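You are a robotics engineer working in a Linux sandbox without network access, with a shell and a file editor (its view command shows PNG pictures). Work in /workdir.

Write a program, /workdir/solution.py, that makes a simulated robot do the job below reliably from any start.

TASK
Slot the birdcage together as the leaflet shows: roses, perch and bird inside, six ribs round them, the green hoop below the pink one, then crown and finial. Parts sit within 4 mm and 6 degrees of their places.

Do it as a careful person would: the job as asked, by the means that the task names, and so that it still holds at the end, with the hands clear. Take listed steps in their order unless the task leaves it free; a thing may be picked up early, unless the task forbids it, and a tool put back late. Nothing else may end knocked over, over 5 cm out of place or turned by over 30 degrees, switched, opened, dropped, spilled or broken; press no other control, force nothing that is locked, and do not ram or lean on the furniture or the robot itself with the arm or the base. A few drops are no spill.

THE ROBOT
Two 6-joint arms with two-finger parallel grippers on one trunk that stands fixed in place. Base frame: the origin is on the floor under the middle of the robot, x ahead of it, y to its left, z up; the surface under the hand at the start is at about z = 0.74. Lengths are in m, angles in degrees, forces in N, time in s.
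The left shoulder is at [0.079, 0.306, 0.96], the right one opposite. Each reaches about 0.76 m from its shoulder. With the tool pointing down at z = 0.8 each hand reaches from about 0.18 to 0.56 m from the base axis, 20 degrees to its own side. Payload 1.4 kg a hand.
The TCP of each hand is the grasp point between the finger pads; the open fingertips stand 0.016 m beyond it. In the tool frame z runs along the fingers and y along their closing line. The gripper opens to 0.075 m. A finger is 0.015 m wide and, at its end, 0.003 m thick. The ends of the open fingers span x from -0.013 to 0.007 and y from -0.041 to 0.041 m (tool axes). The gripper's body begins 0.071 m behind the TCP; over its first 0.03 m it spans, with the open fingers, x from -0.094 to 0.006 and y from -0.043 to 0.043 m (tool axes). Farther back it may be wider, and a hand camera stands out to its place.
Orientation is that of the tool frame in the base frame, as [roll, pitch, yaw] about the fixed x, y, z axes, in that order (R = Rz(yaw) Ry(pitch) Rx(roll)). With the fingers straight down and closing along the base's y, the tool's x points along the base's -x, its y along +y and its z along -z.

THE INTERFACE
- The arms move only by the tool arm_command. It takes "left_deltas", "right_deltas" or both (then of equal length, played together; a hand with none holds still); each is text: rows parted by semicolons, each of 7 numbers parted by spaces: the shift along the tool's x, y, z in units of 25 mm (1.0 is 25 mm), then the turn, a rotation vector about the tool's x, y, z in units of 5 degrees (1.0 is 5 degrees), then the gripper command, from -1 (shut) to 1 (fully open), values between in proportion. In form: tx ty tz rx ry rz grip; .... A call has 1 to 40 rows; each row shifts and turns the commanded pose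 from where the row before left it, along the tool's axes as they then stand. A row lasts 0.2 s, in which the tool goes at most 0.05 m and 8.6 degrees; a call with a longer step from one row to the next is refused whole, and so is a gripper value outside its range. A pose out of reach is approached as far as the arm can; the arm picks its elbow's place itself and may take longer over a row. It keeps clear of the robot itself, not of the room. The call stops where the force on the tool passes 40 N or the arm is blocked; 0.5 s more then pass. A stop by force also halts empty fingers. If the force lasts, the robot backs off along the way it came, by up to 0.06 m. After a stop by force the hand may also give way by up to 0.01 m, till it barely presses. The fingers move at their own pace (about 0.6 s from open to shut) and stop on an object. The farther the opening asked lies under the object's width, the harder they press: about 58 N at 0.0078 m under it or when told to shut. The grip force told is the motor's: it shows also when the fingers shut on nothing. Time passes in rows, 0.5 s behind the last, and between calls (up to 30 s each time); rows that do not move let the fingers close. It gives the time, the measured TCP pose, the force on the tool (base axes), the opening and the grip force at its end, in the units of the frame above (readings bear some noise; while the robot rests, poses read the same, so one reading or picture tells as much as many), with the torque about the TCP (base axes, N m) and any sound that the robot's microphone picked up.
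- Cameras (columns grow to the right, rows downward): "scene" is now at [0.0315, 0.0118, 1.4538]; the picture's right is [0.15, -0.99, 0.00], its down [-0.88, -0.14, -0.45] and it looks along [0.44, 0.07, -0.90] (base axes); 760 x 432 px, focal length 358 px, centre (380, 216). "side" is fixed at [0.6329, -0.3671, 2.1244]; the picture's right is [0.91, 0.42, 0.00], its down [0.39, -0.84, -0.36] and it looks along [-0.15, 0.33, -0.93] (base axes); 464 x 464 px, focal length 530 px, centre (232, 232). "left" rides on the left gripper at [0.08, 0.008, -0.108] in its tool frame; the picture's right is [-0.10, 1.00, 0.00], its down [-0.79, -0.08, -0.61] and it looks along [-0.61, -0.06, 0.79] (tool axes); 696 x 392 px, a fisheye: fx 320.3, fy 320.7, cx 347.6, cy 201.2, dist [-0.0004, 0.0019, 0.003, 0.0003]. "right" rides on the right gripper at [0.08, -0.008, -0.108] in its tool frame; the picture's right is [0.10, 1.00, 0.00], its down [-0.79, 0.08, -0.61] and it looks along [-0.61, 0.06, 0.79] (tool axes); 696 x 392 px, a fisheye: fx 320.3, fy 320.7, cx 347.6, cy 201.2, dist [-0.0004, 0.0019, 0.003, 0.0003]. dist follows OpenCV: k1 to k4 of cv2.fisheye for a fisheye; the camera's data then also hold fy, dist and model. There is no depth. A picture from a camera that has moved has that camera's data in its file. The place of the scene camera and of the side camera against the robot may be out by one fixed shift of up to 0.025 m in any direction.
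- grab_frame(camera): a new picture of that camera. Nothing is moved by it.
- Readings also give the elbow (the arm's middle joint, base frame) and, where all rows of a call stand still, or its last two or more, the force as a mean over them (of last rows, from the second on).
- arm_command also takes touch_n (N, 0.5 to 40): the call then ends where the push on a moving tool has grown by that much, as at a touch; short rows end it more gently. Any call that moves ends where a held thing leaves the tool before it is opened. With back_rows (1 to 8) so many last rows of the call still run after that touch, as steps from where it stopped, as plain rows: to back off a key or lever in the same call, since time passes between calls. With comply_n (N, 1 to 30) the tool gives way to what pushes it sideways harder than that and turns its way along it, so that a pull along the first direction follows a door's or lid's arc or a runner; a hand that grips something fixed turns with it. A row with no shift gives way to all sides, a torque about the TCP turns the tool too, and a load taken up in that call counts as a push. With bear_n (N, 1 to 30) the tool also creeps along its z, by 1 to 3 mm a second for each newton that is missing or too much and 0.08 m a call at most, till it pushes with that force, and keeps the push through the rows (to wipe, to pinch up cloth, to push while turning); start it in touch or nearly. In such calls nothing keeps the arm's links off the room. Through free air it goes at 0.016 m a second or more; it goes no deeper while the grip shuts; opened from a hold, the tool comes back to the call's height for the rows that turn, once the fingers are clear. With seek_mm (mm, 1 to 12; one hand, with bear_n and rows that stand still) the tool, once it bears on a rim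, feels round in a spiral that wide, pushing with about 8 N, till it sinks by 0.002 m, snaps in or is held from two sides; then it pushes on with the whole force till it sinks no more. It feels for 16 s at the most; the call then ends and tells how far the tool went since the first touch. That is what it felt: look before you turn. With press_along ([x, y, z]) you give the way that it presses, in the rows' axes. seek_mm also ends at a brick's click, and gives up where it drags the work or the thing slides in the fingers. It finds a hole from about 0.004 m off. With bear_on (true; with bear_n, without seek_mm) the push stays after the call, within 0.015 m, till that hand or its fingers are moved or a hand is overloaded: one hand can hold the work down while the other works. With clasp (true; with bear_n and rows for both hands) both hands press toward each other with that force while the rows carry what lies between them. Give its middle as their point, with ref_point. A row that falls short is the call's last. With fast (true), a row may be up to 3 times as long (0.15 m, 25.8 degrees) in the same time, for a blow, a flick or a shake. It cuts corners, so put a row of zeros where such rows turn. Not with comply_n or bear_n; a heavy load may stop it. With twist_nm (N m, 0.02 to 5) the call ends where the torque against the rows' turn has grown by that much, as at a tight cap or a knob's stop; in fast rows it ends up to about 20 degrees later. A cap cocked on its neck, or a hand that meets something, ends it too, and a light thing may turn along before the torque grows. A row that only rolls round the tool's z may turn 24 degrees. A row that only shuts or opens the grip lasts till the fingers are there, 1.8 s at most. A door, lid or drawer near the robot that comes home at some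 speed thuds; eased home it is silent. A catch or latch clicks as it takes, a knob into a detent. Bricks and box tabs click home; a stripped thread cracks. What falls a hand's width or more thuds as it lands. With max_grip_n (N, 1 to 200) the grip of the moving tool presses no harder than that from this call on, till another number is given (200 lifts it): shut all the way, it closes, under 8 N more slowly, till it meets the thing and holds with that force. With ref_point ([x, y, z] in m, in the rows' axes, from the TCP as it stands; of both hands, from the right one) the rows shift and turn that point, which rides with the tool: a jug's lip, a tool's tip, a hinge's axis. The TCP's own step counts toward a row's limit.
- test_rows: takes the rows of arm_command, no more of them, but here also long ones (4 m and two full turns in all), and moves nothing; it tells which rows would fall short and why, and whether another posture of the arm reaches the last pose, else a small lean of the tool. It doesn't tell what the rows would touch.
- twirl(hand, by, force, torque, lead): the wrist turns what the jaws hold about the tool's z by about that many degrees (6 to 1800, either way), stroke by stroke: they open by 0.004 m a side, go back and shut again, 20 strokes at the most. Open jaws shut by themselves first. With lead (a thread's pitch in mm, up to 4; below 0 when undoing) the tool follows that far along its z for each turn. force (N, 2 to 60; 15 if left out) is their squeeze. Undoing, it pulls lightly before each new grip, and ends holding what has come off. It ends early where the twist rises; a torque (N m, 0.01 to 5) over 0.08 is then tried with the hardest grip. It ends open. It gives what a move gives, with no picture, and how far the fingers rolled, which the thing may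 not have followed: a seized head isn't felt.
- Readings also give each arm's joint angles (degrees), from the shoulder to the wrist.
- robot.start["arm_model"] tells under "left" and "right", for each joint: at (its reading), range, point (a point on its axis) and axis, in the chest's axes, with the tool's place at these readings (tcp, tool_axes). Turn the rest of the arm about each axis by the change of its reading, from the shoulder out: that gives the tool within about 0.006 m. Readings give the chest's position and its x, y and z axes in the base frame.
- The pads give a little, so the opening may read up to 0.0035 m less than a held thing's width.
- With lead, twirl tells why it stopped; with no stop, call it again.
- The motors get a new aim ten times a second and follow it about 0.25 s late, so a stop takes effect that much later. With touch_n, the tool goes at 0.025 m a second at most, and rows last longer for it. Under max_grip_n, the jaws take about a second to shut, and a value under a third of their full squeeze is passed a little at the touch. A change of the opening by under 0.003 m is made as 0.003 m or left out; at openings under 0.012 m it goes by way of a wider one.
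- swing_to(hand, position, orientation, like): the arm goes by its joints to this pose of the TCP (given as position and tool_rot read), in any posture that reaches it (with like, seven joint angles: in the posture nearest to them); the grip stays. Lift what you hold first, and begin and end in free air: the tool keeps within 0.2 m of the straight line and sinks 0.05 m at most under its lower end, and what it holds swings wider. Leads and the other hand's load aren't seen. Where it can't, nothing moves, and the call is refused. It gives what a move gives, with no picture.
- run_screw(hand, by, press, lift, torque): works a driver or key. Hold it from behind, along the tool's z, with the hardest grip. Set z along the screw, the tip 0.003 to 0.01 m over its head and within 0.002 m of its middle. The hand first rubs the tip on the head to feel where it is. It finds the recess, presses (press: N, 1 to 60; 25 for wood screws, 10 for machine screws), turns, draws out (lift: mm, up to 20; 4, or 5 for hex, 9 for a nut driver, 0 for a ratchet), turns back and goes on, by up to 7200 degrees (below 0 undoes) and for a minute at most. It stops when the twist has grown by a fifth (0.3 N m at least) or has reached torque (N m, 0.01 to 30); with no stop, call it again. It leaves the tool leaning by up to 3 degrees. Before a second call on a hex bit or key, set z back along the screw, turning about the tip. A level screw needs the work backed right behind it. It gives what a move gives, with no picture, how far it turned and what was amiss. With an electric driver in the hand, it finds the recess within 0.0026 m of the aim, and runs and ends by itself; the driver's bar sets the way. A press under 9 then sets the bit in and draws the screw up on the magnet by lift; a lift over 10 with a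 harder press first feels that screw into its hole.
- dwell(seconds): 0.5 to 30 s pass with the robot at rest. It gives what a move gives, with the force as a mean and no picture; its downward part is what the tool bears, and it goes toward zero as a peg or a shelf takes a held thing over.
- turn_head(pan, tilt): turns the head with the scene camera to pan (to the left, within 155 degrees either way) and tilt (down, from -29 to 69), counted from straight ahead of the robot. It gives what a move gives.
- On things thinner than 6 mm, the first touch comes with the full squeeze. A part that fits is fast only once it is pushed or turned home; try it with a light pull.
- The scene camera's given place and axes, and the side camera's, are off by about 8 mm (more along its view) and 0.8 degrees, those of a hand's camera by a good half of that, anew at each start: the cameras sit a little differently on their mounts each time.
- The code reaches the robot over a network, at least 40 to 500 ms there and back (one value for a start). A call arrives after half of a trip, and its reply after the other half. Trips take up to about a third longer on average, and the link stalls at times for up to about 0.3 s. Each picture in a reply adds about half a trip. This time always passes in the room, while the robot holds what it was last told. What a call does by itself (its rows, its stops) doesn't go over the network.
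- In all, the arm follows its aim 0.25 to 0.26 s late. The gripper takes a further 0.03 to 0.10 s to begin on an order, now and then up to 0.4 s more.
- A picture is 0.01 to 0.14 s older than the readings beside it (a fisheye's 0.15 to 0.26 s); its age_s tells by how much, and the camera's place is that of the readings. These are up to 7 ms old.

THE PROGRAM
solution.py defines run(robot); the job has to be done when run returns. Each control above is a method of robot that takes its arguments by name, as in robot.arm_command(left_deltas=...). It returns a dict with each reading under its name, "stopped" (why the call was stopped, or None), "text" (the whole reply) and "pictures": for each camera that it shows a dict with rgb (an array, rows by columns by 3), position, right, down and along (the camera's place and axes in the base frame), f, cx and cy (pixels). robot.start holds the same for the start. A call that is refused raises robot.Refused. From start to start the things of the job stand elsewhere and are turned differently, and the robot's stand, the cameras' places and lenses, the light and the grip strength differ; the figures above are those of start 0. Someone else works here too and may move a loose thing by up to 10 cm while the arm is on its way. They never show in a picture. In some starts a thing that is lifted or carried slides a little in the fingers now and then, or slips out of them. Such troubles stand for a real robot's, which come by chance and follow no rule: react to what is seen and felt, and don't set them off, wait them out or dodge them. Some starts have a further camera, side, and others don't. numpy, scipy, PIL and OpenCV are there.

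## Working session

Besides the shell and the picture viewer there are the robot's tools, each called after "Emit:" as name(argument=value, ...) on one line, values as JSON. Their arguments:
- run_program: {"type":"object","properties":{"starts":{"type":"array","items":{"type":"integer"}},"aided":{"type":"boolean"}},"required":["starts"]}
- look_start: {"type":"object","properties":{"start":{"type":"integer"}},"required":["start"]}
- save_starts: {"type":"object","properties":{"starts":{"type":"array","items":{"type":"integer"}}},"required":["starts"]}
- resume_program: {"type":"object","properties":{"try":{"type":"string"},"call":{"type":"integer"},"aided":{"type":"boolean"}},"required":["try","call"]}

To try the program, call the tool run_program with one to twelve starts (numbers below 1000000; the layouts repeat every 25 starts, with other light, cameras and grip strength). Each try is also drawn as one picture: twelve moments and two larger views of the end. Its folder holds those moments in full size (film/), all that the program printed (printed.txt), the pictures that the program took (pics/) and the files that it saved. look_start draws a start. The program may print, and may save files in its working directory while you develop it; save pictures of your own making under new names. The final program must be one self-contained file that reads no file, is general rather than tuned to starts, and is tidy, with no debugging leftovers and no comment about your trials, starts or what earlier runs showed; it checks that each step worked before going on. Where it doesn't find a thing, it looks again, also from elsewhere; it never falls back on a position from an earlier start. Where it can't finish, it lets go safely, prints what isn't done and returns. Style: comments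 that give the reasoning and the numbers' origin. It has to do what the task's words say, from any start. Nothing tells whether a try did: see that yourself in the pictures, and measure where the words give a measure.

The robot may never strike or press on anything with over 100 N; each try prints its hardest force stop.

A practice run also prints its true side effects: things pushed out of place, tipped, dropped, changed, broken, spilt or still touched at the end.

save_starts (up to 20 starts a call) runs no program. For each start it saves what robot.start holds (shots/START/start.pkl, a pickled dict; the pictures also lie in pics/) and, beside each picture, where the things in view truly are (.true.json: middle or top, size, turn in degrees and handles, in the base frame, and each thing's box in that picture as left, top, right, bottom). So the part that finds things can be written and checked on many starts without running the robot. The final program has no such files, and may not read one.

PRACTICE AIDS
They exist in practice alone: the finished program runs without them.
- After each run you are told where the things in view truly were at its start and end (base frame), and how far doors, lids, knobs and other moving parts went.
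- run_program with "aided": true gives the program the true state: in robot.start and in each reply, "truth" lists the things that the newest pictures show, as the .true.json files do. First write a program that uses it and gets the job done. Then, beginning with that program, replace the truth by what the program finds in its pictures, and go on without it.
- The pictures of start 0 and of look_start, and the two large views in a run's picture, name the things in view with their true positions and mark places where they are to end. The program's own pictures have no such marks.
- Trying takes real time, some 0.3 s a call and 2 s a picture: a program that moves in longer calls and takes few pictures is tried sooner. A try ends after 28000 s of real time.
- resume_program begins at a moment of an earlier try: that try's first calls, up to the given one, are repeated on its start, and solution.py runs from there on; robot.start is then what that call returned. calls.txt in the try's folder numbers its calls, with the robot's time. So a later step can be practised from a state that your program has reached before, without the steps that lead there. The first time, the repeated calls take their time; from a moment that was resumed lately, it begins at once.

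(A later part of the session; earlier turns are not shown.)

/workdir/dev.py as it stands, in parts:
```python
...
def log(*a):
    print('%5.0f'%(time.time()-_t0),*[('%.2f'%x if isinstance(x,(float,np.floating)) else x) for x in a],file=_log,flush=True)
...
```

Emit:
run_program(starts=[4,6,7,8], aided=true)

```text
start 4: the program ran to its end; ended at 999 s after 529 calls; force stops 0; side effects: none; picture: runs/011_start4/film.png
truly, at the start (base frame, m): small pink rose middle [0.311, 0.209, 0.756], turned -24.0 degrees; small pink rose middle [0.427, 0.138, 0.762], turned 95.0 degrees; small pink rose middle [0.306, -0.158, 0.756], turned 118.0 degrees; gilt perch middle [0.355, 0.206, 0.755], turned -32.0 degrees; blue wooden bird middle [0.37, -0.09, 0.771], turned -70.0 degrees; white cage rib middle [0.537, 0.345, 0.839], turned 180.0 degrees; white cage rib middle [0.537, 0.299, 0.839], turned 180.0 degrees; white cage rib middle [0.537, 0.253, 0.839], turned 180.0 degrees; white cage rib middle [0.537, 0.207, 0.839], turned 180.0 degrees; white cage rib middle [0.537, 0.161, 0.839], turned 180.0 degrees; white cage rib middle [0.537, 0.115, 0.839], turned 180.0 degrees; green hoop middle [0.545, -0.217, 0.757], turned -90.0 degrees; pink hoop middle [0.545, -0.396, 0.757], turned -90.0 degrees; gilt crown middle [0.325, 0.032, 0.756], turned 51.0 degrees; white finial middle [0.391, -0.338, 0.766], turned 177.0 degrees; teal craft board middle [0.5, -0.03, 0.753], turned -90.0 degrees
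truly, at the end (base frame, m): small pink rose middle [0.55, -0.055, 0.778], turned -160.0 degrees; small pink rose middle [0.55, -0.005, 0.778], turned 66.0 degrees; small pink rose middle [0.507, -0.03, 0.778], turned -122.0 degrees; gilt perch middle [0.536, -0.03, 0.79], turned 84.0 degrees; blue wooden bird middle [0.535, -0.03, 0.834], turned -71.0 degrees; white cage rib middle [0.571, -0.009, 0.844], turned 30.0 degrees; white cage rib middle [0.571, -0.051, 0.844], turned -30.0 degrees; white cage rib middle [0.499, -0.01, 0.844], turned 150.0 degrees; white cage rib middle [0.535, 0.011, 0.844], turned 89.0 degrees; white cage rib middle [0.5, -0.051, 0.844], turned -150.0 degrees; white cage rib middle [0.536, -0.071, 0.844], turned -90.0 degrees; green hoop middle [0.535, -0.028, 0.809], turned -90.0 degrees; pink hoop middle [0.536, -0.03, 0.862], turned -91.0 degrees; gilt crown middle [0.536, -0.03, 0.936], turned 50.0 degrees; white finial middle [0.537, -0.03, 0.959], turned 148.0 degrees
Trying again, as the perch is no longer where it was
Trying again, as the pink hoop doesn't go into its place
The birdcage is together.

start 6: the program ran to its end; ended at 317 s after 106 calls; force stops 0; side effects: none; picture: runs/011_start6/film.png
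truly, at the start (base frame, m): small pink rose middle [0.203, 0.039, 0.756], turned 146.0 degrees; small pink rose middle [0.231, -0.023, 0.762], turned 1.0 degrees; small pink rose middle [0.355, 0.105, 0.762], turned 163.0 degrees; gilt perch middle [0.278, -0.349, 0.755], turned 101.0 degrees; blue wooden bird middle [0.211, -0.13, 0.752], turned 153.0 degrees; white cage rib middle [0.437, 0.345, 0.839], turned 180.0 degrees; white cage rib middle [0.437, 0.299, 0.839], turned 180.0 degrees; white cage rib middle [0.437, 0.253, 0.839], turned 180.0 degrees; white cage rib middle [0.437, 0.207, 0.839], turned 180.0 degrees; white cage rib middle [0.437, 0.161, 0.839], turned 180.0 degrees; white cage rib middle [0.437, 0.115, 0.839], turned 180.0 degrees; green hoop middle [0.445, -0.217, 0.757], turned -90.0 degrees; pink hoop middle [0.445, -0.396, 0.757], turned -90.0 degrees; gilt crown middle [0.215, -0.273, 0.756], turned -57.0 degrees; white finial middle [0.243, -0.179, 0.766], turned -22.0 degrees; birdcage floor middle [0.435, -0.03, 0.758], turned -90.0 degrees
truly, at the end (base frame, m): small pink rose middle [0.406, -0.03, 0.778], turned -80.0 degrees; small pink rose middle [0.45, -0.055, 0.778], turned 121.0 degrees; small pink rose middle [0.45, -0.005, 0.778], turned 88.0 degrees; gilt perch middle [0.435, -0.03, 0.79], turned 125.0 degrees; blue wooden bird middle [0.211, -0.13, 0.752], turned 153.0 degrees; white cage rib middle [0.437, 0.345, 0.839], turned 180.0 degrees; white cage rib middle [0.437, 0.299, 0.839], turned 180.0 degrees; white cage rib middle [0.437, 0.253, 0.839], turned 180.0 degrees; white cage rib middle [0.437, 0.207, 0.839], turned 180.0 degrees; white cage rib middle [0.437, 0.161, 0.839], turned 180.0 degrees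; white cage rib middle [0.437, 0.115, 0.839], turned 180.0 degrees; green hoop middle [0.445, -0.217, 0.757], turned -90.0 degrees; pink hoop middle [0.445, -0.396, 0.757], turned -90.0 degrees; gilt crown middle [0.215, -0.273, 0.756], turned -57.0 degrees; white finial middle [0.243, -0.179, 0.766], turned -22.0 degrees
Trying again, as neither hand can get at the bird
Trying again, as neither hand can get at the bird
Trying again, as neither hand can get at the bird
Trying again, as neither hand can get at the bird
Trying again, as neither hand can get at the bird
Trying again, as neither hand can get at the bird
Trying again, as neither hand can get at the bird
Trying again, as neither hand can get at the bird
Trying again, as neither hand can get at the bird
Trying again, as neither hand can get at the bird
Trying again, as neither hand can get at the bird
Trying again, as neither hand can get at the bird
Trying again, as neither hand can get at the bird
Trying again, as neither hand can get at the bird
Not in place: bird, rib, rib, rib, rib, rib, rib, green hoop, pink hoop, crown, finial

start 7: the program ran to its end; ended at 497 s after 151 calls; force stops 0; side effects: none; picture: runs/011_start7/film.png
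truly, at the start (base frame, m): small pink rose middle [0.271, 0.216, 0.762], turned 178.0 degrees; small pink rose middle [0.205, -0.059, 0.749], turned -29.0 degrees; small pink rose middle [0.321, 0.025, 0.762], turned 82.0 degrees; gilt perch middle [0.228, 0.05, 0.755], turned 178.0 degrees; blue wooden bird middle [0.326, -0.382, 0.757], turned 156.0 degrees; white cage rib middle [0.437, 0.245, 0.839], turned 180.0 degrees; white cage rib middle [0.437, 0.199, 0.839], turned 180.0 degrees; white cage rib middle [0.437, 0.153, 0.839], turned 180.0 degrees; white cage rib middle [0.437, 0.107, 0.839], turned 180.0 degrees; white cage rib middle [0.437, 0.061, 0.839], turned 180.0 degrees; white cage rib middle [0.437, 0.015, 0.839], turned 180.0 degrees; green hoop middle [0.445, -0.317, 0.757], turned -90.0 degrees; pink hoop middle [0.445, -0.496, 0.757], turned -90.0 degrees; gilt crown middle [0.229, -0.267, 0.756], turned 40.0 degrees; white finial middle [0.23, -0.127, 0.766], turned -168.0 degrees; teal craft board middle [0.4, -0.13, 0.753], turned -90.0 degrees
truly, at the end (base frame, m): small pink rose middle [0.449, -0.105, 0.778], turned 163.0 degrees; small pink rose middle [0.205, -0.059, 0.749], turned -29.0 degrees; small pink rose middle [0.45, -0.155, 0.778], turned 110.0 degrees; gilt perch middle [0.228, 0.05, 0.755], turned 178.0 degrees; blue wooden bird middle [0.326, -0.382, 0.757], turned 156.0 degrees; white cage rib middle [0.437, 0.245, 0.839], turned 180.0 degrees; white cage rib middle [0.437, 0.199, 0.839], turned 180.0 degrees; white cage rib middle [0.437, 0.153, 0.839], turned 180.0 degrees; white cage rib middle [0.437, 0.107, 0.839], turned 180.0 degrees; white cage rib middle [0.437, 0.061, 0.839], turned 180.0 degrees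; white cage rib middle [0.437, 0.015, 0.839], turned 180.0 degrees; green hoop middle [0.445, -0.317, 0.757], turned -90.0 degrees; pink hoop middle [0.445, -0.496, 0.757], turned -90.0 degrees; gilt crown middle [0.229, -0.267, 0.756], turned 40.0 degrees; white finial middle [0.23, -0.127, 0.766], turned -168.0 degrees; birdcage floor middle [0.435, -0.13, 0.758], turned -90.0 degrees
Trying again, as the rose is no longer where it was
Trying again, as the rose is no longer where it was
Trying again, as the rose is no longer where it was
Trying again, as the rose is no longer where it was
Trying again, as the rose is no longer where it was
Trying again, as the rose is no longer where it was
Trying again, as the rose is no longer where it was
Trying again, as the rose is no longer where it was
Trying again, as the rose is no longer where it was
Trying again, as the rose is no longer where it was
Trying again, as the rose is no longer where it was
Trying again, as the rose is no longer where it was
Trying again, as the rose is no longer where it was
Trying again, as the rose is no longer where it was
Trying again, as the rose is no longer where it was
Trying again, as the rose is no longer where it was
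Not in place: rose, perch, bird, rib, rib, rib, rib, rib, rib, green hoop, pink hoop, crown, finial

start 8: the program ran to its end; ended at 1236 s after 549 calls; force stops 0; side effects: cage bird on the floor; picture: runs/011_start8/film.png
truly, at the start (base frame, m): small pink rose middle [0.402, 0.125, 0.762], turned 24.0 degrees; small pink rose middle [0.256, 0.18, 0.756], turned -161.0 degrees; small pink rose middle [0.339, 0.185, 0.762], turned 25.0 degrees; gilt perch middle [0.274, 0.094, 0.755], turned 2.0 degrees; blue wooden bird middle [0.273, -0.071, 0.758], turned 177.0 degrees; white cage rib middle [0.487, 0.295, 0.839], turned 180.0 degrees; white cage rib middle [0.487, 0.249, 0.839], turned 180.0 degrees; white cage rib middle [0.487, 0.203, 0.839], turned 180.0 degrees; white cage rib middle [0.487, 0.157, 0.839], turned 180.0 degrees; white cage rib middle [0.487, 0.111, 0.839], turned 180.0 degrees; white cage rib middle [0.487, 0.065, 0.839], turned 180.0 degrees; green hoop middle [0.495, -0.267, 0.757], turned -90.0 degrees; pink hoop middle [0.495, -0.446, 0.757], turned -90.0 degrees; gilt crown middle [0.276, -0.292, 0.756], turned -34.0 degrees; white finial middle [0.272, 0.056, 0.766], turned -177.0 degrees; teal craft board middle [0.45, -0.08, 0.753], turned -90.0 degrees
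truly, at the end (base frame, m): small pink rose middle [0.5, -0.055, 0.778], turned 8.0 degrees; small pink rose middle [0.456, -0.08, 0.778], turned 169.0 degrees; small pink rose middle [0.5, -0.106, 0.778], turned -51.0 degrees; gilt perch middle [0.485, -0.08, 0.79], turned 45.0 degrees; blue wooden bird middle [0.264, 0.479, 0.01], turned 77.0 degrees; white cage rib middle [0.487, 0.295, 0.839], turned 180.0 degrees; white cage rib middle [0.487, 0.249, 0.839], turned 180.0 degrees; white cage rib middle [0.487, 0.203, 0.839], turned 180.0 degrees; white cage rib middle [0.487, 0.157, 0.839], turned 180.0 degrees; white cage rib middle [0.487, 0.111, 0.839], turned 180.0 degrees; white cage rib middle [0.487, 0.065, 0.839], turned 180.0 degrees; green hoop middle [0.495, -0.267, 0.757], turned -90.0 degrees; pink hoop middle [0.495, -0.446, 0.757], turned -90.0 degrees; gilt crown middle [0.276, -0.292, 0.756], turned -34.0 degrees; white finial middle [0.203, -0.056, 0.054], turned 173.0 degrees; birdcage floor middle [0.485, -0.08, 0.758], turned -90.0 degrees
Trying again, as the fingers shut to 0 mm on the bird
Trying again, as the bird is no longer where it was
Trying again, as no bird is to be found
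Trying again, as no bird is to be found
Trying again, as no bird is to be found
Trying again, as no bird is to be found
Trying again, as no bird is to be found
Trying again, as no bird is to be found
Trying again, as no bird is to be found
Trying again, as no bird is to be found
Trying again, as no bird is to be found
Trying again, as no bird is to be found
Trying again, as no bird is to be found
Trying again, as no bird is to be found
Trying again, as no bird is to be found
Trying again, as no bird is to be found
Not in place: bird, rib, rib, rib, rib, rib, rib, green hoop, pink hoop, crown, finial
```

```bash
cd /workdir
grep -v "^ *[0-9]* *#" runs/011_start4/log.txt | cut -c1-170 | head -230
```

```text
   13 board [539.7 -34.7 746. ] tilt 0.0 yaw 0.1
   13   search None
  105    =search lost []
  105 FILL 0 rose [state 5] t=18
  122   pick rose at [-107.7  168.8    8.1] tilt 0.0 yaw 0.0: l w27 @[-2, 0, 16] 40/0/r-6 open 45 c1.2
  181    =sight True [-107.1  168.1    8.3] tilt 0.7 yaw -0.1
  206    =measure sup 0.70 dP [ 0.7  0.1 -0.6 -0.3  3.3  0.2] [-109.   166.9   36.5] tilt 3.4 yaw -0.2
  206   pass_on  [state 12] t=61
  207   insert l w27 @[-2, 0, 17] 44/-30/r-7 open 45 c1.6
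  244    =watch True 60/90/r-9 [  7. -58.  98.]
  253    =measure sup 0.87 dP [-0.8 -0.1  1.1  0.3 -1.5 -0.2] tip [0.7 1.6] h 20.0 lean [-0.7 -0.9]
  270    =measure sup 0.87 dP [-0.  -0.  -0.   0.  -0.6  0. ] tip [-0.4 -1. ] h 10.5 lean [-0.4 -0.5]
  285    =measure sup 0.87 dP [-0.   0.   0.   0.1  0.1 -0.1] tip [-0.2 -1. ] h 10.6 lean [-0.1  0.1]
  304    =measure sup 0.84 dP [-0.1 -0.1 -0.1  0.5 -0.8 -0.6] tip [ 0.3 -0.8] h -0.2 lean [-1.1 -0.4]
  325    =verify rose off [0.6 1.3]
  325 FILL 1 rose [state 31] t=89
  330   pick rose at [-223.4  239.8    2.8] tilt 0.0 yaw 0.0: r w27 @[-2, 0, 16] 40/105/r-6 open 45 c1.4
  363    =sight True [-223.7  239.     2.7] tilt 1.4 yaw -0.1
  382    =measure sup 0.86 dP [-0.1  0.4 -0.8 -1.1  3.3  1. ] [-221.4  236.9   29.8] tilt 3.9 yaw -0.4
  382   pass_on  [state 39] t=113
  382   insert r w27 @[1, -3, 16] 43/-32/r-7 open 45 c1.8
  422    =watch True 60/-90/r-9 [-117.  143.  114.]
  430    =measure sup 0.83 dP [-1.1  0.   1.9 -0.1 -0.   0.3] tip [-2.4  2.6] h 19.7 lean [0.3 0.1]
  444    =measure sup 0.84 dP [-0.2 -0.1  0.5  0.   1.   0.1] tip [ 0.8 -0.4] h 10.2 lean [0.7 0.7]
  462    =measure sup 0.81 dP [ 0.6 -0.1 -0.6 -0.   1.6  0. ] tip [-0.5  0.2] h -0.4 lean [1.4 2.1]
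  477    =verify rose off [0.8 3.3]
  477 FILL 2 rose [state 54] t=138
  481   pick rose at [-228.9 -127.7    2.1] tilt 0.0 yaw 0.0: l w27 @[-2, 0, 16] 40/-120/r-6 open 45 c1.4
  508    =sight True [-229.1 -128.     2.3] tilt 1.6 yaw 0.1
  522    =measure sup 0.85 dP [-1.1  0.1 -1.4 -0.1  3.   0.1] [-228.1 -126.6   30.6] tilt 3.2 yaw 0.2
  522   pass_on  [state 61] t=157
  522   insert l w27 @[2, 3, 14] 43/0/r-7 open 45 c2.4
  562    =watch True 60/90/r-9 [ 44. -66.  95.]
  569    =measure sup 0.82 dP [-0.9 -0.   1.2  0.1 -1.3 -0.2] tip [ 0.6 -1.3] h 21.0 lean [-0.3 -1.2]
  583    =measure sup 0.83 dP [-0.1 -0.   0.2 -0.1  0.2 -0. ] tip [0.5 0.4] h 10.5 lean [0.  0.2]
  601    =measure sup 0.71 dP [ 0.2  0.  -0.4 -0.2  0.5  0. ] tip [0.2 0.2] h -0.2 lean [0.  0.6]
  617    =verify rose off [0.6 0.9]
  617 FILL 3 perch [state 76] t=183
  626   pick perch at [-168.9  252.9    9.3] tilt 91.5 yaw 57.3: l w16 @[-4, 0, 47] 22/57/r4 open 26 c3.9
  666    =sight False [-168.9  252.9    9.3] tilt 91.5 yaw 57.3
  666 PRINT Trying again, as the perch is no longer where it was
  666   search perch
  701    =search lost []
  709   pick perch at [-141.   337.5    8.4] tilt 89.0 yaw -108.3: l w16 @[-4, 0, 47] 19/72/r3 open 34 c2.1
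  741    =sight True [-141.8  338.2    9.1] tilt 93.2 yaw 62.0
  775    =measure sup 0.99 dP [ 1.7  0.1 -0.5 -0.6  1.6  0.1] [-140.6  339.5   36.9] tilt 94.8 yaw 71.0
  775   pass_on  [state 90] t=233
  784   set_down l w16 @[-6, 0, 47] 18/45/r3 open 34 c2.1
  835    =measure sup 0.98 dP [ 0.   0.   0.2 -0.9 -0.2 -0.2] [-86.7 107.   26.8] tilt 93.1 yaw 19.1
  857    =sight True [-88.7 110.   10.1] tilt 94.8 yaw 17.5
  869   pick perch at [-88.7 110.   10.1] tilt 94.8 yaw 43.8: l w14 @[4, 0, 25] 5/44/r-1 open 32 c2.7
  920    =sight True [-88.1 110.7   8.1] tilt 91.9 yaw 49.7
  941    =measure sup 0.98 dP [-0.9  0.1  0.   0.4  0.6 -0.4] [-88.3 111.4  34.9] tilt 91.2 yaw 26.0
  941   pass_on  [state 103] t=280
  953   set_down l w14 @[-4, 0, 26] 5/50/r-1 open 32 c1.7
  990    =measure sup 0.98 dP [-0.  -0.   0.   0.1  0.   0. ] [-85.2 110.2  26. ] tilt 91.5 yaw 32.4
 1010    =sight True [-79.9 103.3   8.5] tilt 90.8 yaw 44.9
 1018   pick perch at [-79.9 103.3   8.5] tilt 90.8 yaw 43.0: l w16 @[-4, 0, 47] 21/43/r4 open 34 c2.6
 1057    =sight True [-80.3 103.    8.8] tilt 93.6 yaw 28.7
 1095    =measure sup 0.97 dP [ 0.5  0.6 -0.9 -0.7  0.8  0.7] [-80.1 103.9  35.6] tilt 94.5 yaw 41.8
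 1095   pass_on  [state 116] t=321
 1095   insert l w16 @[-7, 0, 47] 73/-61/r-10 open 34 c1.9
 1146    =watch True 36/30/r-6 [-87. -41. 152.]
 1155    =measure sup 0.90 dP [ 0.  -0.2  0.1 -1.  -1.9 -0.7] tip [0.8 2.8] h 22.3 lean [-1.8 -0.8]
 1178    =measure sup 0.87 dP [ 0.  -0.  -0.2 -1.7  0.1 -0.6] tip [-0.2  1.2] h 10.6 lean [0.2 0.2]
 1194    =measure sup 0.86 dP [ 0.2  0.  -0.1  0.3  0.4  0.2] tip [-0.2  0.7] h 11.8 lean [0.5 0.1]
 1219    =measure sup 0.84 dP [ 0.8 -0.2 -3.4  0.2  3.3 -0.1] tip [ 1.4 -0.6] h 8.8 lean [2.1 0.6]
 1256    =measure sup 0.86 dP [-0.1  0.   1.   0.7 -0.1  0.3] tip [-0.   0.3] h 10.5 lean [0.  0.1]
 1282    =measure sup 0.88 dP [ 0.3  0.1 -0.4 -0.   0.4  0.1] tip [-1.4  0.3] h 12.6 lean [0.4 0. ]
 1304    =measure sup 0.89 dP [-0.1 -0.   0.2 -1.3  0.1 -0.4] tip [0.9 0.1] h 13.0 lean [-0.  -0.1]
 1331    =measure sup 0.85 dP [-1.8 -0.5  3.5  0.3 -4.1 -0.7] tip [ 5.1 -8.7] h 9.1 lean [-5.1 -2.8]
 1375    =measure sup 0.88 dP [ 1.5  0.5 -2.2 -0.   2.2  0.8] tip [-1.9  2.6] h 11.0 lean [2.6 0.8]
 1394    =measure sup 0.87 dP [ 0.  -0.   0.1  0.2  0.1  0. ] tip [ 0.8 -1.3] h 12.2 lean [-0.1 -0. ]
 1424    =measure sup 0.80 dP [ 1.1 -0.  -4.   0.1  3.5 -0. ] tip [ 1. -2.] h 9.5 lean [1.5 0.5]
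 1465    =measure sup 0.84 dP [-0.5 -0.1  1.7  0.1 -1.6 -0.2] tip [0.4 1.5] h 9.4 lean [-1.3 -0. ]
 1490    =measure sup 0.85 dP [ 0.1  0.1  0.  -0.1  0.1  0.1] tip [1.  0.6] h 13.2 lean [ 0.2 -0.1]
 1511    =measure sup 0.88 dP [ 0.6 -0.1 -0.2  0.5 -0.2 -0. ] tip [0.4 0.5] h -0.8 lean [-0.1  0.2]
 1526    =verify perch off [1.3 0.2]
 1526 FILL 4 bird [state 184] t=394
 1528   pick bird at [-163.8  -60.3   11.9] tilt 2.4 yaw -69.9: l w14 @[10, -1, 29] 47/-49/r-7 open 32 c2.1
 1555    =sight True [-163.2  -61.9   11.3] tilt 1.6 yaw -70.0
 1581    =measure sup 0.83 dP [ 0.2 -1.4 -1.5  1.3  2.2 -2.4] [-164.4  -60.    38.6] tilt 2.7 yaw -69.1
 1581   pass_on  [state 192] t=412
 1581   insert l w14 @[10, -1, 29] 48/-47/r-7 open 32 c1.0
 1614    =watch True 48/45/r-7 [-87. -75. 184.]
 1622    =measure sup 0.79 dP [ 0.4 -0.2 -0.8  0.8  1.4 -0.2] tip [-0.8  3.1] h 20.1 lean [0.3 1.4 0.4]
 1642    =measure sup 0.79 dP [ 0.  -0.1 -0.   0.   0.1 -0.3] tip [-0.3 -0.5] h 10.0 lean [ 0.   0.3 -0.1]
 1665    =measure sup 0.79 dP [-0.4 -0.2  0.4  0.6 -0.5 -0.1] tip [ 0.3 -1.6] h -0.1 lean [-0.8  0.1 -0.6]
 1685    =verify bird off [0.9 1.7]
 1685 FILL 5 rib [state 208] t=433
 1687   pick rib at [-14.  374.8  20.1] tilt 0.1 yaw -179.9: l w4 @[3, 0, 74] 75/0/r-10 open 22.0 c1.8
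 1710    =sight True [-14.6 374.9  20.3] tilt 0.0 yaw 179.3
 1733    =measure sup 0.75 dP [0.4 0.4 0.  0.3 0.  0.4] [-15.6 374.6  49.1] tilt 0.3 yaw 178.9
 1733   pass_on  [state 214] t=449
 1734   hand_over giver 75/-80/r-10 [-140.   35.  124.] taker r w4 @[-8, 0, 120] 45/99/r-7 open 22 c2.2 c5.9
 1779    =measure sup 0.79 dP [-0.6 -0.3  2.1  0.1 -1.  -0.2] [-137.5   21.3   50.4] tilt 1.1 yaw 99.2
 1812    =measure sup 0.87 dP [-0.4  0.1 -0.4 -0.3  0.  -0.1] [-137.2   20.4   50.8] tilt 1.1 yaw 99.1
 1832   pass_on  [state 225] t=473
 1832   insert r w4 @[-8, 0, 120] 45/30/r-7 open 22 c0.9
 1871    =watch True 48/-75/r-7 [-80.  96. 125.]
 1879    =measure sup 0.80 dP [-2.  -0.   1.2 -0.1 -0.8 -0.3] tip [0.9 1.3] h 29.3 lean [ 0.1 -0.7  0.6]
 1901    =measure sup 0.77 dP [ 0.3 -0.2  0.1 -0.2 -0.  -0.4] tip [ 0.8 -1.1] h 20.1 lean [-0.1 -0.1  0.2]
 1917    =measure sup 0.78 dP [-0. -0.  0. -0.  0. -0.] tip [ 0.4 -0.7] h 20.7 lean [-0.1 -0.   0. ]
 1948    =measure sup 0.80 dP [ 0.  -0.  -0.2 -0.  -0.  -0.1] tip [ 0.4 -0. ] h -0.0 lean [ 0.  -0.   0.1]
 1974    =verify rib off [0.3 0.3]
 1974 FILL 6 rib [state 245] t=500
 1978   pick rib at [-13.9 328.9  20.2] tilt 0.3 yaw 179.5: l w4 @[-32, 0, 150] 30/-1/r-5 open 22.0 c2.3
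 1999    =sight True [-14.5 329.   20.3] tilt 0.2 yaw 179.5
 2020    =measure sup 0.98 dP [ 1.   0.7 -1.3 -0.1  0.5  0.4] [-15.4 329.3  48.3] tilt 0.8 yaw 179.2
 2020   pass_on  [state 251] t=515
 2021   hand_over giver 75/-80/r0 [-195.  -45.  124.] taker r w14 @[1, -9, 73] 8/25/r0 open 32 c3.6 c8.8
 2153    =measure sup 0.90 dP [ 2.9  0.1 -3.  -0.4  1.6 -0.4] [ -68.5 -135.3   90.2] tilt 77.0 yaw 41.6
 2186    =measure sup 0.84 dP [-0.8  0.4  2.8  0.3 -0.8  0.2] [ -68.9 -136.    89.9] tilt 77.0 yaw 41.5
 2208   pass_on  [state 264] t=562
 2208   insert r w14 @[1, -11, 73] 74/60/r-10 open 32 c1.0
 2245    =watch True 36/-60/r-6 [ -3.  50. 155.]
 2254    =measure sup 0.64 dP [-0.3  0.9  0.1  0.6 -0.2  0.8] tip [-1.9  0.3] h 26.6 lean [ 0.2  0.7 -0.4]
 2278    =measure sup 0.67 dP [-0.1 -0.   0.3  0.3 -0.2  0.1] tip [ 1.1 -0.4] h 20.5 lean [ 0.  -0.2 -0.5]
 2296    =measure sup 0.65 dP [-0.   0.  -0.3 -0.1  0.1  0. ] tip [-0.2 -0.1] h 20.0 lean [-0. -0. -0.]
 2327    =measure sup 0.68 dP [-0.   0.2  0.2 -0.2 -0.1  0.1] tip [0.1 0.6] h 0.3 lean [0.3 0.  0.2]
 2355    =verify rib off [1.  0.6]
 2355 FILL 7 rib [state 283] t=594
 2359   pick rib at [-14.  145.1  20.1] tilt 0.3 yaw -179.3: r w4 @[-1, 0, 70] 60/1/r-9 open 22.0 c1.0
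 2397    =sight True [-13.9 144.9  19.8] tilt 0.4 yaw 179.7
 2425    =measure sup 0.82 dP [-0.2  0.  -0.5 -0.1  0.4 -0.3] [-13.9 144.1  47.3] tilt 0.4 yaw 180.0
 2425   pass_on  [state 291] t=617
 2425   insert r w4 @[1, 0, 69] 60/90/r-9 open 22 c1.1
 2491    =watch True 36/-45/r-6 [-74.   5. 154.]
 2498    =measure sup 0.79 dP [ 0.1 -0.2 -0.9  0.3  0.2  0.3] tip [-0.  -1.8] h 30.0 lean [-0.4  0.1 -0.8]
 2512    =measure sup 0.79 dP [-0.1  0.   0.1  0.2 -0.2  0.3] tip [-0.1 -0. ] h 20.7 lean [ 0.3  0.1 -0.5]
 2538    =measure sup 0.74 dP [ 0.3 -0.1 -0.6  0.   0.1 -0.1] tip [ 0.6 -0.1] h -0.2 lean [ 0.4  0.1 -0.5]
 2561    =verify rib off [0.6 0.9]
 2561 FILL 8 rib [state 305] t=645
 2564   pick rib at [-13.8 191.   20.1] tilt 0.2 yaw 180.0: r w4 @[-6, 0, 96] 75/0/r-10 open 22.0 c1.0
 2611    =sight True [-11.5 191.6  19.7] tilt 1.2 yaw -179.9
 2640    =measure sup 0.63 dP [ 0.   0.4  2.  -2.4 -0.9 -0.8] [-10.4 192.4  46.3] tilt 1.9 yaw -177.2
 2640   pass_on  [state 313] t=671
 2640   insert r w4 @[-6, 1, 97] 73/27/r-10 open 22 c1.0
 2688    =watch True 36/-90/r-6 [-59.  65. 155.]
 2698    =measure sup 0.70 dP [ 0.2 -1.4 -6.   1.4  2.3 -0.5] tip [-6.1 -6.6] h 29.0 lean [-2.   1.7 -1.6]
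 2722    =measure sup 0.77 dP [ 0.5 -0.1 -0.   1.5 -0.3  0.7] tip [-1.1 -0.4] h 18.5 lean [ 0.3  0.3 -1.4]
 2745    =measure sup 0.71 dP [ 0.3 -0.   0.1  0.1 -0.3  0. ] tip [1.1 0.8] h 20.9 lean [ 0.3 -0.4  0.1]
 2764    =measure sup 0.72 dP [-0.5  0.   0.3  0.2 -0.   0.1] tip [-0.3 -0.6] h 20.6 lean [-0.   0.2 -0.1]
 2792    =measure sup 0.76 dP [-0.2  0.  -0.2 -0.   0.   0. ] tip [0.7 0.7] h 0.1 lean [ 0.1  0.2 -0. ]
 2813    =verify rib off [1.1 0.2]
 2813 FILL 9 rib [state 340] t=705
 2816   pick rib at [-13.7 283.1  20.1] tilt 0.2 yaw 179.7: l w4 @[-1, 0, 70] 60/0/r-9 open 22.0 c1.0
 2836    =sight True [-14.5 283.3  20.3] tilt 0.1 yaw 179.7
 2855    =measure sup 0.88 dP [ 0.2 -0.3 -1.1 -0.4  0.7 -0.4] [-16.3 283.2  49. ] tilt 0.8 yaw -179.7
 2855   pass_on  [state 346] t=721
 2855   insert l w4 @[-1, 0, 70] 61/-30/r-9 open 22 c1.0
 2898    =watch True 36/45/r-6 [-42. -92. 144.]
 2905    =measure sup 0.79 dP [ 3.1 -0.   2.1 -0.3 -0.  -0.3] tip [-1.1  0.6] h 24.0 lean [0.3 0.1 0.4]
 2919    =measure sup 0.80 dP [-0.   0.   0.3 -0.  -0.   0. ] tip [1.  0.5] h 20.0 lean [-0.  -0.3  0.3]
 2937    =measure sup 0.77 dP [ 0.3 -0.   0.2  0.1  0.  -0. ] tip [-0.4 -0.3] h 19.5 lean [-0.2  0.3 -0.1]
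 2966    =measure sup 0.76 dP [-0.   0.1 -0.2 -0.  -0.1  0. ] tip [0.2 0.1] h -0.4 lean [-0.2  0.2 -0.1]
 2989    =verify rib off [0.7 1.1]
 2989 FILL 10 rib [state 367] t=751
 2991   pick rib at [-14.1 236.8  20. ] tilt 0.2 yaw 179.8: l w4 @[-1, 0, 70] 60/0/r-9 open 22.0 c0.9
 3007    =sight True [-14.2 237.2  20.1] tilt 0.4 yaw 179.6
 3032    =measure sup 0.89 dP [ 0.   0.1 -0.8 -0.6  0.5 -0.2] [-15.5 236.9  48.3] tilt 0.3 yaw 180.0
 3032   pass_on  [state 373] t=764
 3032   insert l w4 @[-1, 0, 69] 60/-90/r-9 open 22 c1.1
 3066    =watch True 36/45/r-6 [-107.  -36.  190.]
 3075    =measure sup 0.77 dP [ 0.6  0.   1.3 -0.4  0.3 -0.3] tip [-0.2  0.6] h 26.5 lean [0.5 0.3 0.5]
 3092    =measure sup 0.80 dP [ 2.  -0.   1.2  0.2  0.   0.1] tip [-0.2 -0.8] h 19.0 lean [ 0.1 -0.  -0.1]
 3132    =measure sup 0.76 dP [-0.4 -0.  -0.3 -0.2 -0.2 -0.1] tip [ 0.4 -0.7] h 0.8 lean [-0.4  0.2  0.1]
 3165    =verify rib off [0.7 0.5]
 3165 FILL 11 green hoop [state 387] t=785
 3166   pick green hoop at [  10.7 -186.9    8.4] tilt 0.3 yaw -0.2: r w14 @[-96, 0, 4] 50/0/r-8 open 32 c2.3
 3182    =sight True [   8.7 -187.1    8.2] tilt 0.1 yaw 0.1
 3205    =measure sup 0.91 dP [-0.3  0.2 -0.1 -0.4  0.   0. ] [   7.  -187.4   34.4] tilt 0.5 yaw 0.3
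 3205   pass_on  [state 393] t=796
 3205   insert r w14 @[-96, 0, 4] 50/-1/r-8 open 32 c0.9
 3234    =watch True 48/-90/r-7 [ -7. 116. 207.]
 3241    =measure sup 0.94 dP [-0.7  0.7  1.  -0.2 -0.1 -0.3] tip [-0.2  1.4] h 146.6 lean [-0.2 -0.1  0.6]
 3273    =measure sup 0.89 dP [-0.9 -1.1  1.3  0.4 -0.   0.1] tip [ 1.8 -2.3] h 53.6 lean [-0.3 -0.  -0.7]
 3292    =measure sup 0.92 dP [ 0.1  0.5 -0.1 -0.3  0.  -0.1] tip [-0.   0.1] h 54.1 lean [ 0.2 -0.   0.3]
 3308    =measure sup 0.91 dP [ 0.1 -0.2 -0.1  0.2  0.  -0. ] tip [-0.1  0.3] h 44.3 lean [ 0.2 -0.2  0.3]
 3361    =measure sup 0.91 dP [ 0.   0.8  0.2 -0.2  0.  -0.2] tip [1.3 2.1] h 0.4 lean [ 0.2 -0.5  0.5]
 3385    =verify green hoop off [2.6 0.9]
 3385 FILL 12 pink hoop [state 416] t=831
 3386   pick pink hoop at [  11.1 -366.4    8.4] tilt 0.2 yaw -0.2: r w14 @[-89, 0, 5] 35/0/r-6 open 32 c2.2
 3403    =sight True [   9.8 -366.1    8.2] tilt 0.1 yaw -0.3
 3427    =measure sup 0.90 dP [ 0.2  0.9 -0.5 -0.4 -0.2 -0.6] [   7.6 -363.8   35.5] tilt 0.2 yaw 0.5
 3427   pass_on  [state 423] t=844
 3427   insert r w14 @[-88, 0, 5] 35/-1/r-6 open 32 c1.0
 3453    =watch True 48/-90/r-7 [ -8. 115. 234.]
 3459    =measure sup 0.96 dP [-0.  -0.   0.1 -0.1  0.  -0. ] tip [-1.9  0.6] h 95.2 lean [0.3 0.1 0.6]
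 3484    =measure sup 0.92 dP [-0.4  0.1  0.4 -0.1 -0.  -0.1] tip [ 1.2 -0.8] h 24.3 lean [-0.2  0.1 -0.2]
 3500    =measure sup 0.92 dP [-0.  -0.4 -0.1  0.2 -0.   0.1] tip [-0.1 -0.4] h 26.7 lean [-0.3 -0.  -0.2]
 3515    =measure sup 0.93 dP [ 0.2  0.2 -0.1 -0.1  0.  -0.2] tip [-1.5 -0.4] h 16.9 lean [-0.2 -0.   0.1]
 3537    =measure sup 0.91 dP [-0.3 -0.   0.4  0.1  0.   0. ] tip [1.1 0.2] h 1.4 lean [ 0.2 -0.3  0. ]
 3555    =measure sup 0.90 dP [-0.1 -0.2  0.1  0.1  0.   0.1] tip [ 1.5 -0.2] h 1.4 lean [ 0.2 -0.4 -0.2]
 3572    =measure sup 0.92 dP [-0.   0.1 -0.1 -0.1 -0.  -0. ] tip [ 1.5 -0.2] h 1.4 lean [ 0.2 -0.5 -0.1]
 3588    =measure sup 0.91 dP [ 0.  0.  0.  0.  0. -0.] tip [ 1.5 -0.2] h 1.4 lean [ 0.2 -0.5 -0.1]
 3606 PRINT Trying again, as the pink hoop doesn't go into its place
 3606   pass_on  [state 453] t=886
 3606   insert r w14 @[-89, 0, 5] 35/-1/r-6 open 32 c1.0
 3611    =watch True 48/-90/r-7 [ -9. 115. 235.]
 3618    =measure sup 0.94 dP [ 0.8  0.7 -1.3 -0.4 -0.1 -0.2] tip [-1.4 -0.1] h 94.0 lean [ 0.3 -0.3  0.3]
 3636    =measure sup 0.92 dP [-0.6 -0.2  0.9  0.2  0.1 -0. ] tip [0.6 0.1] h 25.5 lean [-0.   0.2 -0. ]
 3650    =measure sup 0.92 dP [-0.   0.   0.1  0.   0.  -0. ] tip [ 0.2 -0.4] h 13.8 lean [-0.1  0.3 -0.1]
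 3673    =measure sup 0.91 dP [-0.2 -0.1  0.2  0.   0.   0. ] tip [2.7 0.6] h 1.4 lean [ 0.1 -0.4 -0.2]
 3695    =measure sup 0.92 dP [ 0.   0.3  0.  -0.1  0.  -0.1] tip [2.7 0.1] h 1.3 lean [ 0.  -0.4 -0.1]
 3712    =measure sup 0.90 dP [-0.  -0.1 -0.   0.  -0.   0. ] tip [ 2.6 -0.1] h 1.2 lean [-0.  -0.5 -0.1]
 3728    =verify pink hoop off [2.1 0.3]
 3728 FILL 13 crown [state 476] t=910
 3730   pick crown at [-210.    62.2   -0.3] tilt 0.0 yaw 0.0: r w55 @[-4, 0, 11] 40/30/r-6 open 73 c3.5
 3742    =sight True [-210.2   61.7    0.1] tilt 0.6 yaw 0.2
 3765    =measure sup 0.78 dP [-0.7 -0.2  1.1 -0.   0.8 -0.4] [-210.4   59.8   26.9] tilt 1.1 yaw 0.3
 3765   pass_on  [state 482] t=924
 3765   insert r w55 @[-4, -2, 12] 41/29/r-7 open 73 c1.4
 3784    =watch True 60/-90/r-9 [ -6.  86. 251.]
 3791    =measure sup 0.75 dP [-0.9  0.1 -0.3 -0.2 -2.2  0.3] tip [ 1.2 -2.2] h 22.6 lean [ 1.  -1.4]
 3807    =measure sup 0.78 dP [ 0.6 -0.2 -0.3  0.5  0.9 -0.4] tip [-0.9  1.3] h 12.3 lean [-0.7  0.5]
 3822    =measure sup 0.78 dP [-0.3  0.1  0.3 -0.2 -0.2 -0.2] tip [0.  0.2] h 11.8 lean [ 0.1 -0.3]
 3834    =measure sup 0.76 dP [ 0.2 -0.1 -0.3 -0.2  0.1 -0.1] tip [-0.8 -0.2] h 1.4 lean [ 0.3 -0.3]
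 3849    =measure sup 0.74 dP [-0.2  0.1  0.3  0.1 -0.  -0.1] tip [1.  0.8] h -0.0 lean [ 0.2 -0.6]
 3866    =verify crown off [1.7 0.3]
 3866 FILL 14 finial [state 506] t=948
 3867   pick finial at [-142.9 -307.9    8.1] tilt 0.0 yaw 0.0: r w16 @[-1, 0, 13] 50/45/r-8 open 34 c1.1
 3885    =sight True [-143.7 -307.9    8.2] tilt 0.3 yaw -1.5
 3905    =measure sup 0.71 dP [ 0.8 -0.4 -1.   0.3 -1.6 -0.5] [-145.3 -307.9   36.5] tilt 1.7 yaw 0.1
 3905   pass_on  [state 512] t=964
 3905   insert r w16 @[1, 1, 13] 49/15/r-8 open 34 c2.0
 3950    =watch True 60/-75/r-9 [-27.  80. 272.]
 3957    =measure sup 0.58 dP [-0.4  0.1  1.  -0.2  0.2  0.2] tip [-1.4  2.4] h 17.2 lean [0.1 0.7]
 3969    =measure sup 0.58 dP [-0.1  0.  -0.2  0.6 -0.3 -0.7] tip [-0.5 -0.3] h 9.0 lean [-0.9  0. ]
 3986    =measure sup 0.40 dP [ 0.  -0.1 -0.2 -0.1 -0.7  0.2] tip [ 0.3 -0.3] h 0.3 lean [-0.3 -1. ]
```

View /workdir/runs/011_start4/film.png

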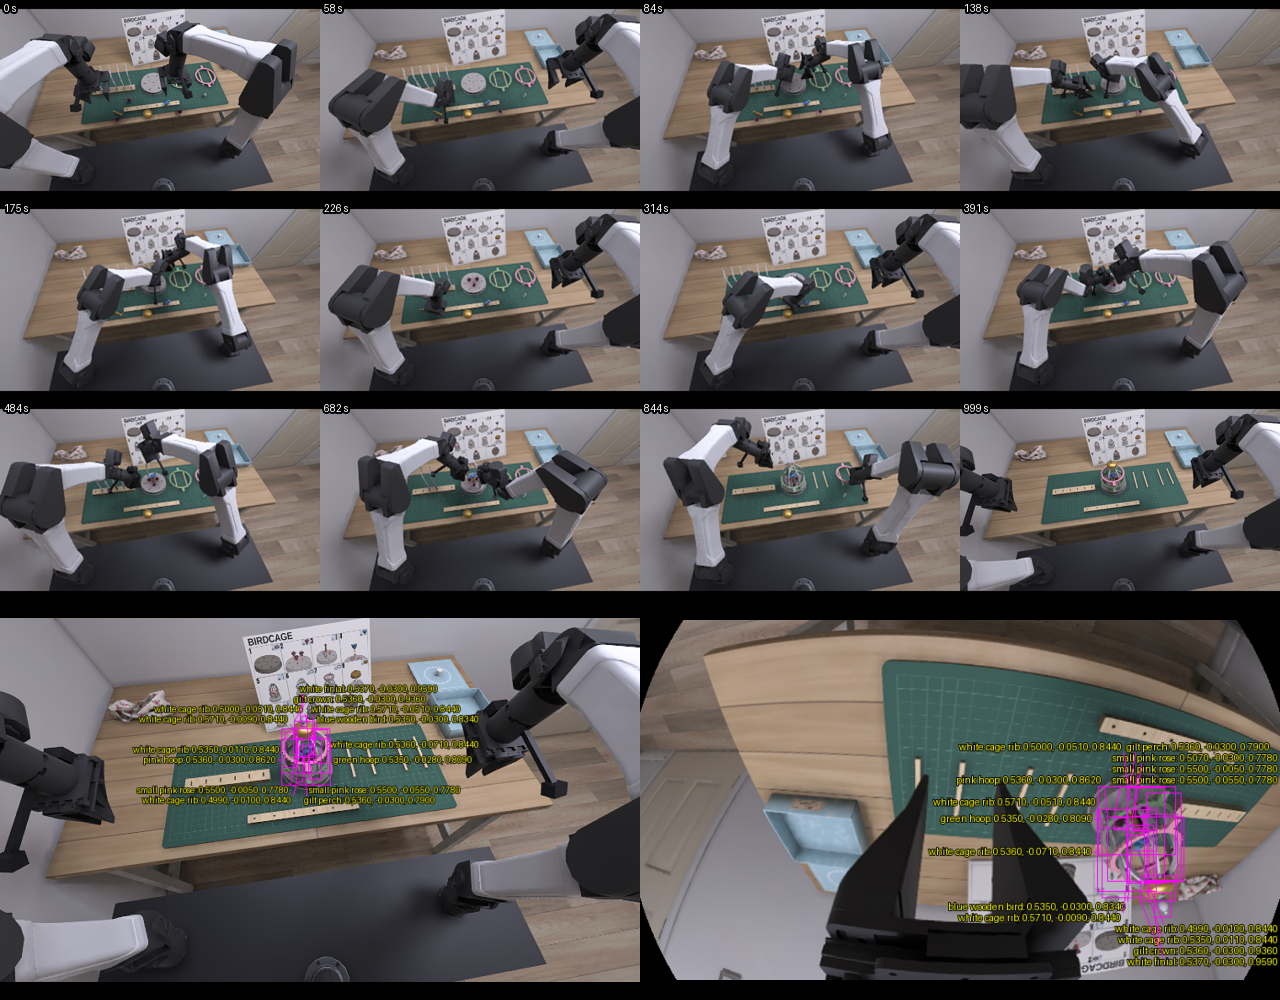

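```bash
cd /workdir && echo == 8; grep -n "" runs/011_start8/log.txt | sed -n '/FILL 3/,/no bird/p' | cut -d: -f2- | grep -v "shot" | cut -c1-190 | head -90; echo == 7; sed -n '/FILL 2/,$p' runs/011_start7/log.txt | cut -c1-170 | head -24;  echo == 6; sed -n '/FILL 4/,$p' runs/011_start6/log.txt | cut -c1-170 | head -5
```

```text
== 8
  696 FILL 3 perch [state 78] t=205
  712   pick perch at [-210.8  193.8    9.4] tilt 92.8 yaw 91.9: r w14 @[4, 0, 25] 15/12/r0 open 32 c2.4
  773      #79 arm l 17  F [ 1. -1.  1.] w 44.9/0N 
  786      #80 arm r 13  F [ 1.  1. -0.] w 31.6/0N 
  791    =sight True [-211.   194.     8.8] tilt 92.2 yaw 84.8
  795      #82 arm r 1  F [0. 0. 0.] w 31.6/0N 
  801      #83 arm r 8 {'touch_n': 10} F [-1.  1.  1.] w 31.6/0N 
  808      #84 arm r 1  F [-1. -2.  0.] w 11.4/53N 
  821      #85 arm r 4  F [ 1. -1. -0.] w 11.4/53N  heard: thud, thud
  825    =measure sup 0.93 dP [-0.9  0.1  0.8 -0.   1.5 -0. ] [-211.9  194.2   35.9] tilt 90.8 yaw 97.3
  825   pass_on  [state 86] t=245
  844   set_down r w14 @[-3, -1, 27] 16/-12/r-1 open 32 c5.4
  911      #87 arm r 6  F [ 0. -0.  0.] w 11.4/53N 
  916    =measure sup 0.91 dP [-0.3 -0.3  0.2  0.3 -0.4  0.4] [-71.3 126.8  26.7] tilt 92.9 yaw 55.5
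  925      #89 arm r 6 {'touch_n': 10} F [-0. -0.  0.] w 11.4/53N 
  932      #90 arm r 1  F [2. 0. 4.] w 32.3/0N 
  941      #91 arm r 4  F [ 0.  0. -2.] w 32.5/0N 
  945    =sight True [-74.4 127.3   8.6] tilt 90.9 yaw 33.6
  966   pick perch at [-74.4 127.3   8.6] tilt 90.9 yaw 62.0: l w16 @[-4, 0, 47] 21/62/r4 open 34 c2.9
 1024      #93 arm r 17  F [ 0. -1.  0.] w 32.5/0N 
 1041      #94 arm l 21  F [-1.  2. -1.] w 33.8/0N 
 1045    =sight True [-74.8 127.    8.8] tilt 93.5 yaw 47.8
 1051      #96 arm l 1  F [ 2. -2. -0.] w 33.8/0N 
 1059      #97 arm l 8 {'touch_n': 10} F [-1.  0.  1.] w 33.8/0N 
 1070      #98 arm l 1  F [ 2. -5.  3.] w 33.7/0N 
 1080      #99 arm l 1  F [-2.  1.  4.] w 33.8/0N 
 1093      #100 arm l 1  F [ 0. -2.  4.] w 14.8/53N 
 1103      #101 arm l 4  F [ 0. -1. -1.] w 14.8/53N 
 1107    =measure sup 0.96 dP [ 1.4  0.   0.6 -0.7  0.8 -0.1] [-74.2 128.6  33.6] tilt 94.0 yaw 54.6
 1107   pass_on  [state 102] t=314
 1107   insert l w16 @[-6, 0, 46] 73/-61/r-10 open 34 c1.7
 1138      #103 arm l 21  F [-2.  2.  0.] w 14.8/53N 
 1162      #104 arm r 11  F [2. 0. 0.] w 32.5/0N 
 1162    =watch True 24/1/r-4 [-25. -76. 123.]
 1172    =measure sup 0.90 dP [ 0.   0.   0.  -2.  -2.8 -0.7] tip [0.8 1.5] h 22.1 lean [-2.5 -1. ]
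 1181      #107 arm l 2 {'touch_n': 10} F [-1.  1.  1.] w 14.8/54N 
 1185      #108 arm l 1  F [0. 1. 1.] w 14.8/53N 
 1190      #109 arm l 1  F [-0.  1. -1.] w 14.8/53N 
 1199    =measure sup 0.85 dP [-0.2 -0.   0.2 -0.  -0.3  0. ] tip [ 0.6 -0.3] h 11.7 lean [-0.1  0.1]
 1212      #112 arm l 7 {'touch_n': 10} F [0. 0. 2.] w 14.8/53N 
 1225    =measure sup 0.89 dP [ 0.5 -0.   0.2 -1.7 -0.3 -0.7] tip [0.1 0.3] h -1.2 lean [-0.3  0.1]
 1238      #115 arm l 1  F [0. 0. 1.] w 33.8/0N 
 1242      #116 arm l 4  F [ 1. -1. -1.] w 33.8/0N 
 1250    =verify perch off [1.4 0.4]
 1250 FILL 4 bird [state 118] t=342
 1253   pick bird at [-212.9    0.5   21. ] tilt 133.9 yaw 176.7: l w12 @[0, 5, -6] 15/-71/r-2 open 30 c2.0
 1271      #119 arm r 11  F [0. 0. 1.] w 32.5/0N 
 1288      #120 arm l 13  F [-0.  1.  0.] w 29.8/0N 
 1296    =sight True [-213.1   -1.9   18.1] tilt 136.5 yaw 171.6
 1311      #122 arm l 2  F [-0.  1.  1.] w 29.8/0N 
 1319      #123 arm l 8 {'touch_n': 10} F [1. 1. 2.] w 29.8/0N 
 1323      #124 arm l 1  F [ 2. -1. -1.] w 0.0/41N  heard: thud
 1327      #125 arm l 1  F [ 0. -1.  0.] w 29.9/0N  heard: thud
 1331      #126 arm l 3  F [-0.  2. -1.] w 29.9/0N 
 1331 PRINT Trying again, as the fingers shut to 0 mm on the bird
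 1333   pick bird at [-213.1   -1.9   18.1] tilt 136.5 yaw 171.6: l w12 @[0, 5, -6] 16/-97/r-3 open 30 c2.0
 1343      #127 arm l 1  F [-1.  2.  0.] w 29.9/0N 
 1349    =sight False [-213.1   -1.9   18.1] tilt 136.5 yaw 171.6
 1349 PRINT Trying again, as the bird is no longer where it was
 1349   search bird
 1370      #129 arm l 17  F [1. 0. 0.] w 29.9/0N 
 1394      #133 arm l 7  F [ 1. -0.  0.] w 29.9/0N 
 1408      #135 arm r 8  F [-1. -1.  0.] w 75.0/0N 
 1419      #137 arm l 7  F [ 0. -0.  0.] w 75.0/0N 
 1433      #139 arm r 8  F [ 1. -2.  0.] w 75.0/0N 
 1447      #141 arm l 9  F [-2.  2. -2.] w 75.0/0N 
 1463      #143 arm l 10  F [ 2. -0.  1.] w 75.0/0N 
 1474      #144 arm r 12  F [3. 2. 1.] w 75.0/0N 
 1489      #146 arm l 10  F [-2. -0.  0.] w 75.0/0N 
 1505      #148 arm r 10  F [-1. -0. -2.] w 75.0/0N 
 1524      #150 arm l 17  F [1. 1. 0.] w 75.0/0N 
 1541      #152 arm r 17  F [ 3. -0.  0.] w 75.0/0N 
 1551      #154 arm l 12  F [-1. -0. -0.] w 75.0/0N 
 1562      #156 arm r 12  F [-2. -2. -1.] w 75.0/0N 
 1565    =search lost ['bird']
 1565 PRINT Trying again, as no bird is to be found
== 7
  496 FILL 2 rose [state 57] t=139
  507   pick rose at [-222.9   71.2   -0.6] tilt 61.1 yaw 179.7: r w27 @[1, 0, 18] 9/180/r2 open 45 c1.6
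  539      #58 arm l 24  F [ 1. -0.  0.] w 45.0/0N 
  546      #59 arm r 12  F [ 2.  2. -1.] w 45.3/0N 
  549      #60 shot 26 r [ 2.8  1.7 -0.   0.4 -0.4  0.9] 
  550    =sight False [-222.9   71.2   -0.6] tilt 61.1 yaw 179.7
  550 PRINT Trying again, as the rose is no longer where it was
  550   search rose
  562      #61 arm r 12  F [ 0.  0. -1.] w 45.3/0N 
  565      #62 shot 27 l [-0.4  0.6 -0.1  0.1  0.   0.2] 
  568      #63 shot 28 r [-0.8  0.3  0.4  0.2 -0.  -0. ] 
  571      #64 shot 29 s  
  572    =search lost []
  585   pick rose at [-222.6   70.9   -0.5] tilt 61.7 yaw 177.8: r w27 @[1, 0, 18] 8/178/r1 open 45 c1.6
  615      #65 arm r 12  F [-0.  0.  1.] w 45.3/0N 
  618      #66 shot 30 r [-1.  -0.8  0.8 -0.3  0.2 -0.2] 
  621    =sight False [-222.6   70.9   -0.5] tilt 61.7 yaw 177.8
  621 PRINT Trying again, as the rose is no longer where it was
  621   search rose
  634      #67 arm r 12  F [ 2. -1.  0.] w 45.3/0N 
  637      #68 shot 31 l [-0.1 -0.  -0.  -0.  -0.   0. ] 
  640      #69 shot 32 r [-0.3  0.7  0.5 -0.  -0.1  0.1] 
  643      #70 shot 33 s  
  644    =search lost []
== 6
  880 FILL 4 bird [state 99] t=252
  885   pick bird at [-229.1 -110.8    4.2] tilt 81.8 yaw 153.1: l w3 @[-24, 5, 18] 7/-172/r1 open 21 c3.2
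  908      #100 arm r 14  F [ 1. -1.  0.] w 33.5/0N 
  918      #101 arm l 11  F [-0.  0.  0.] w 21.5/0N 
  922      #102 shot 46 l [ 0.6  0.8 -1.   0.4  0.  -0.2] 
```

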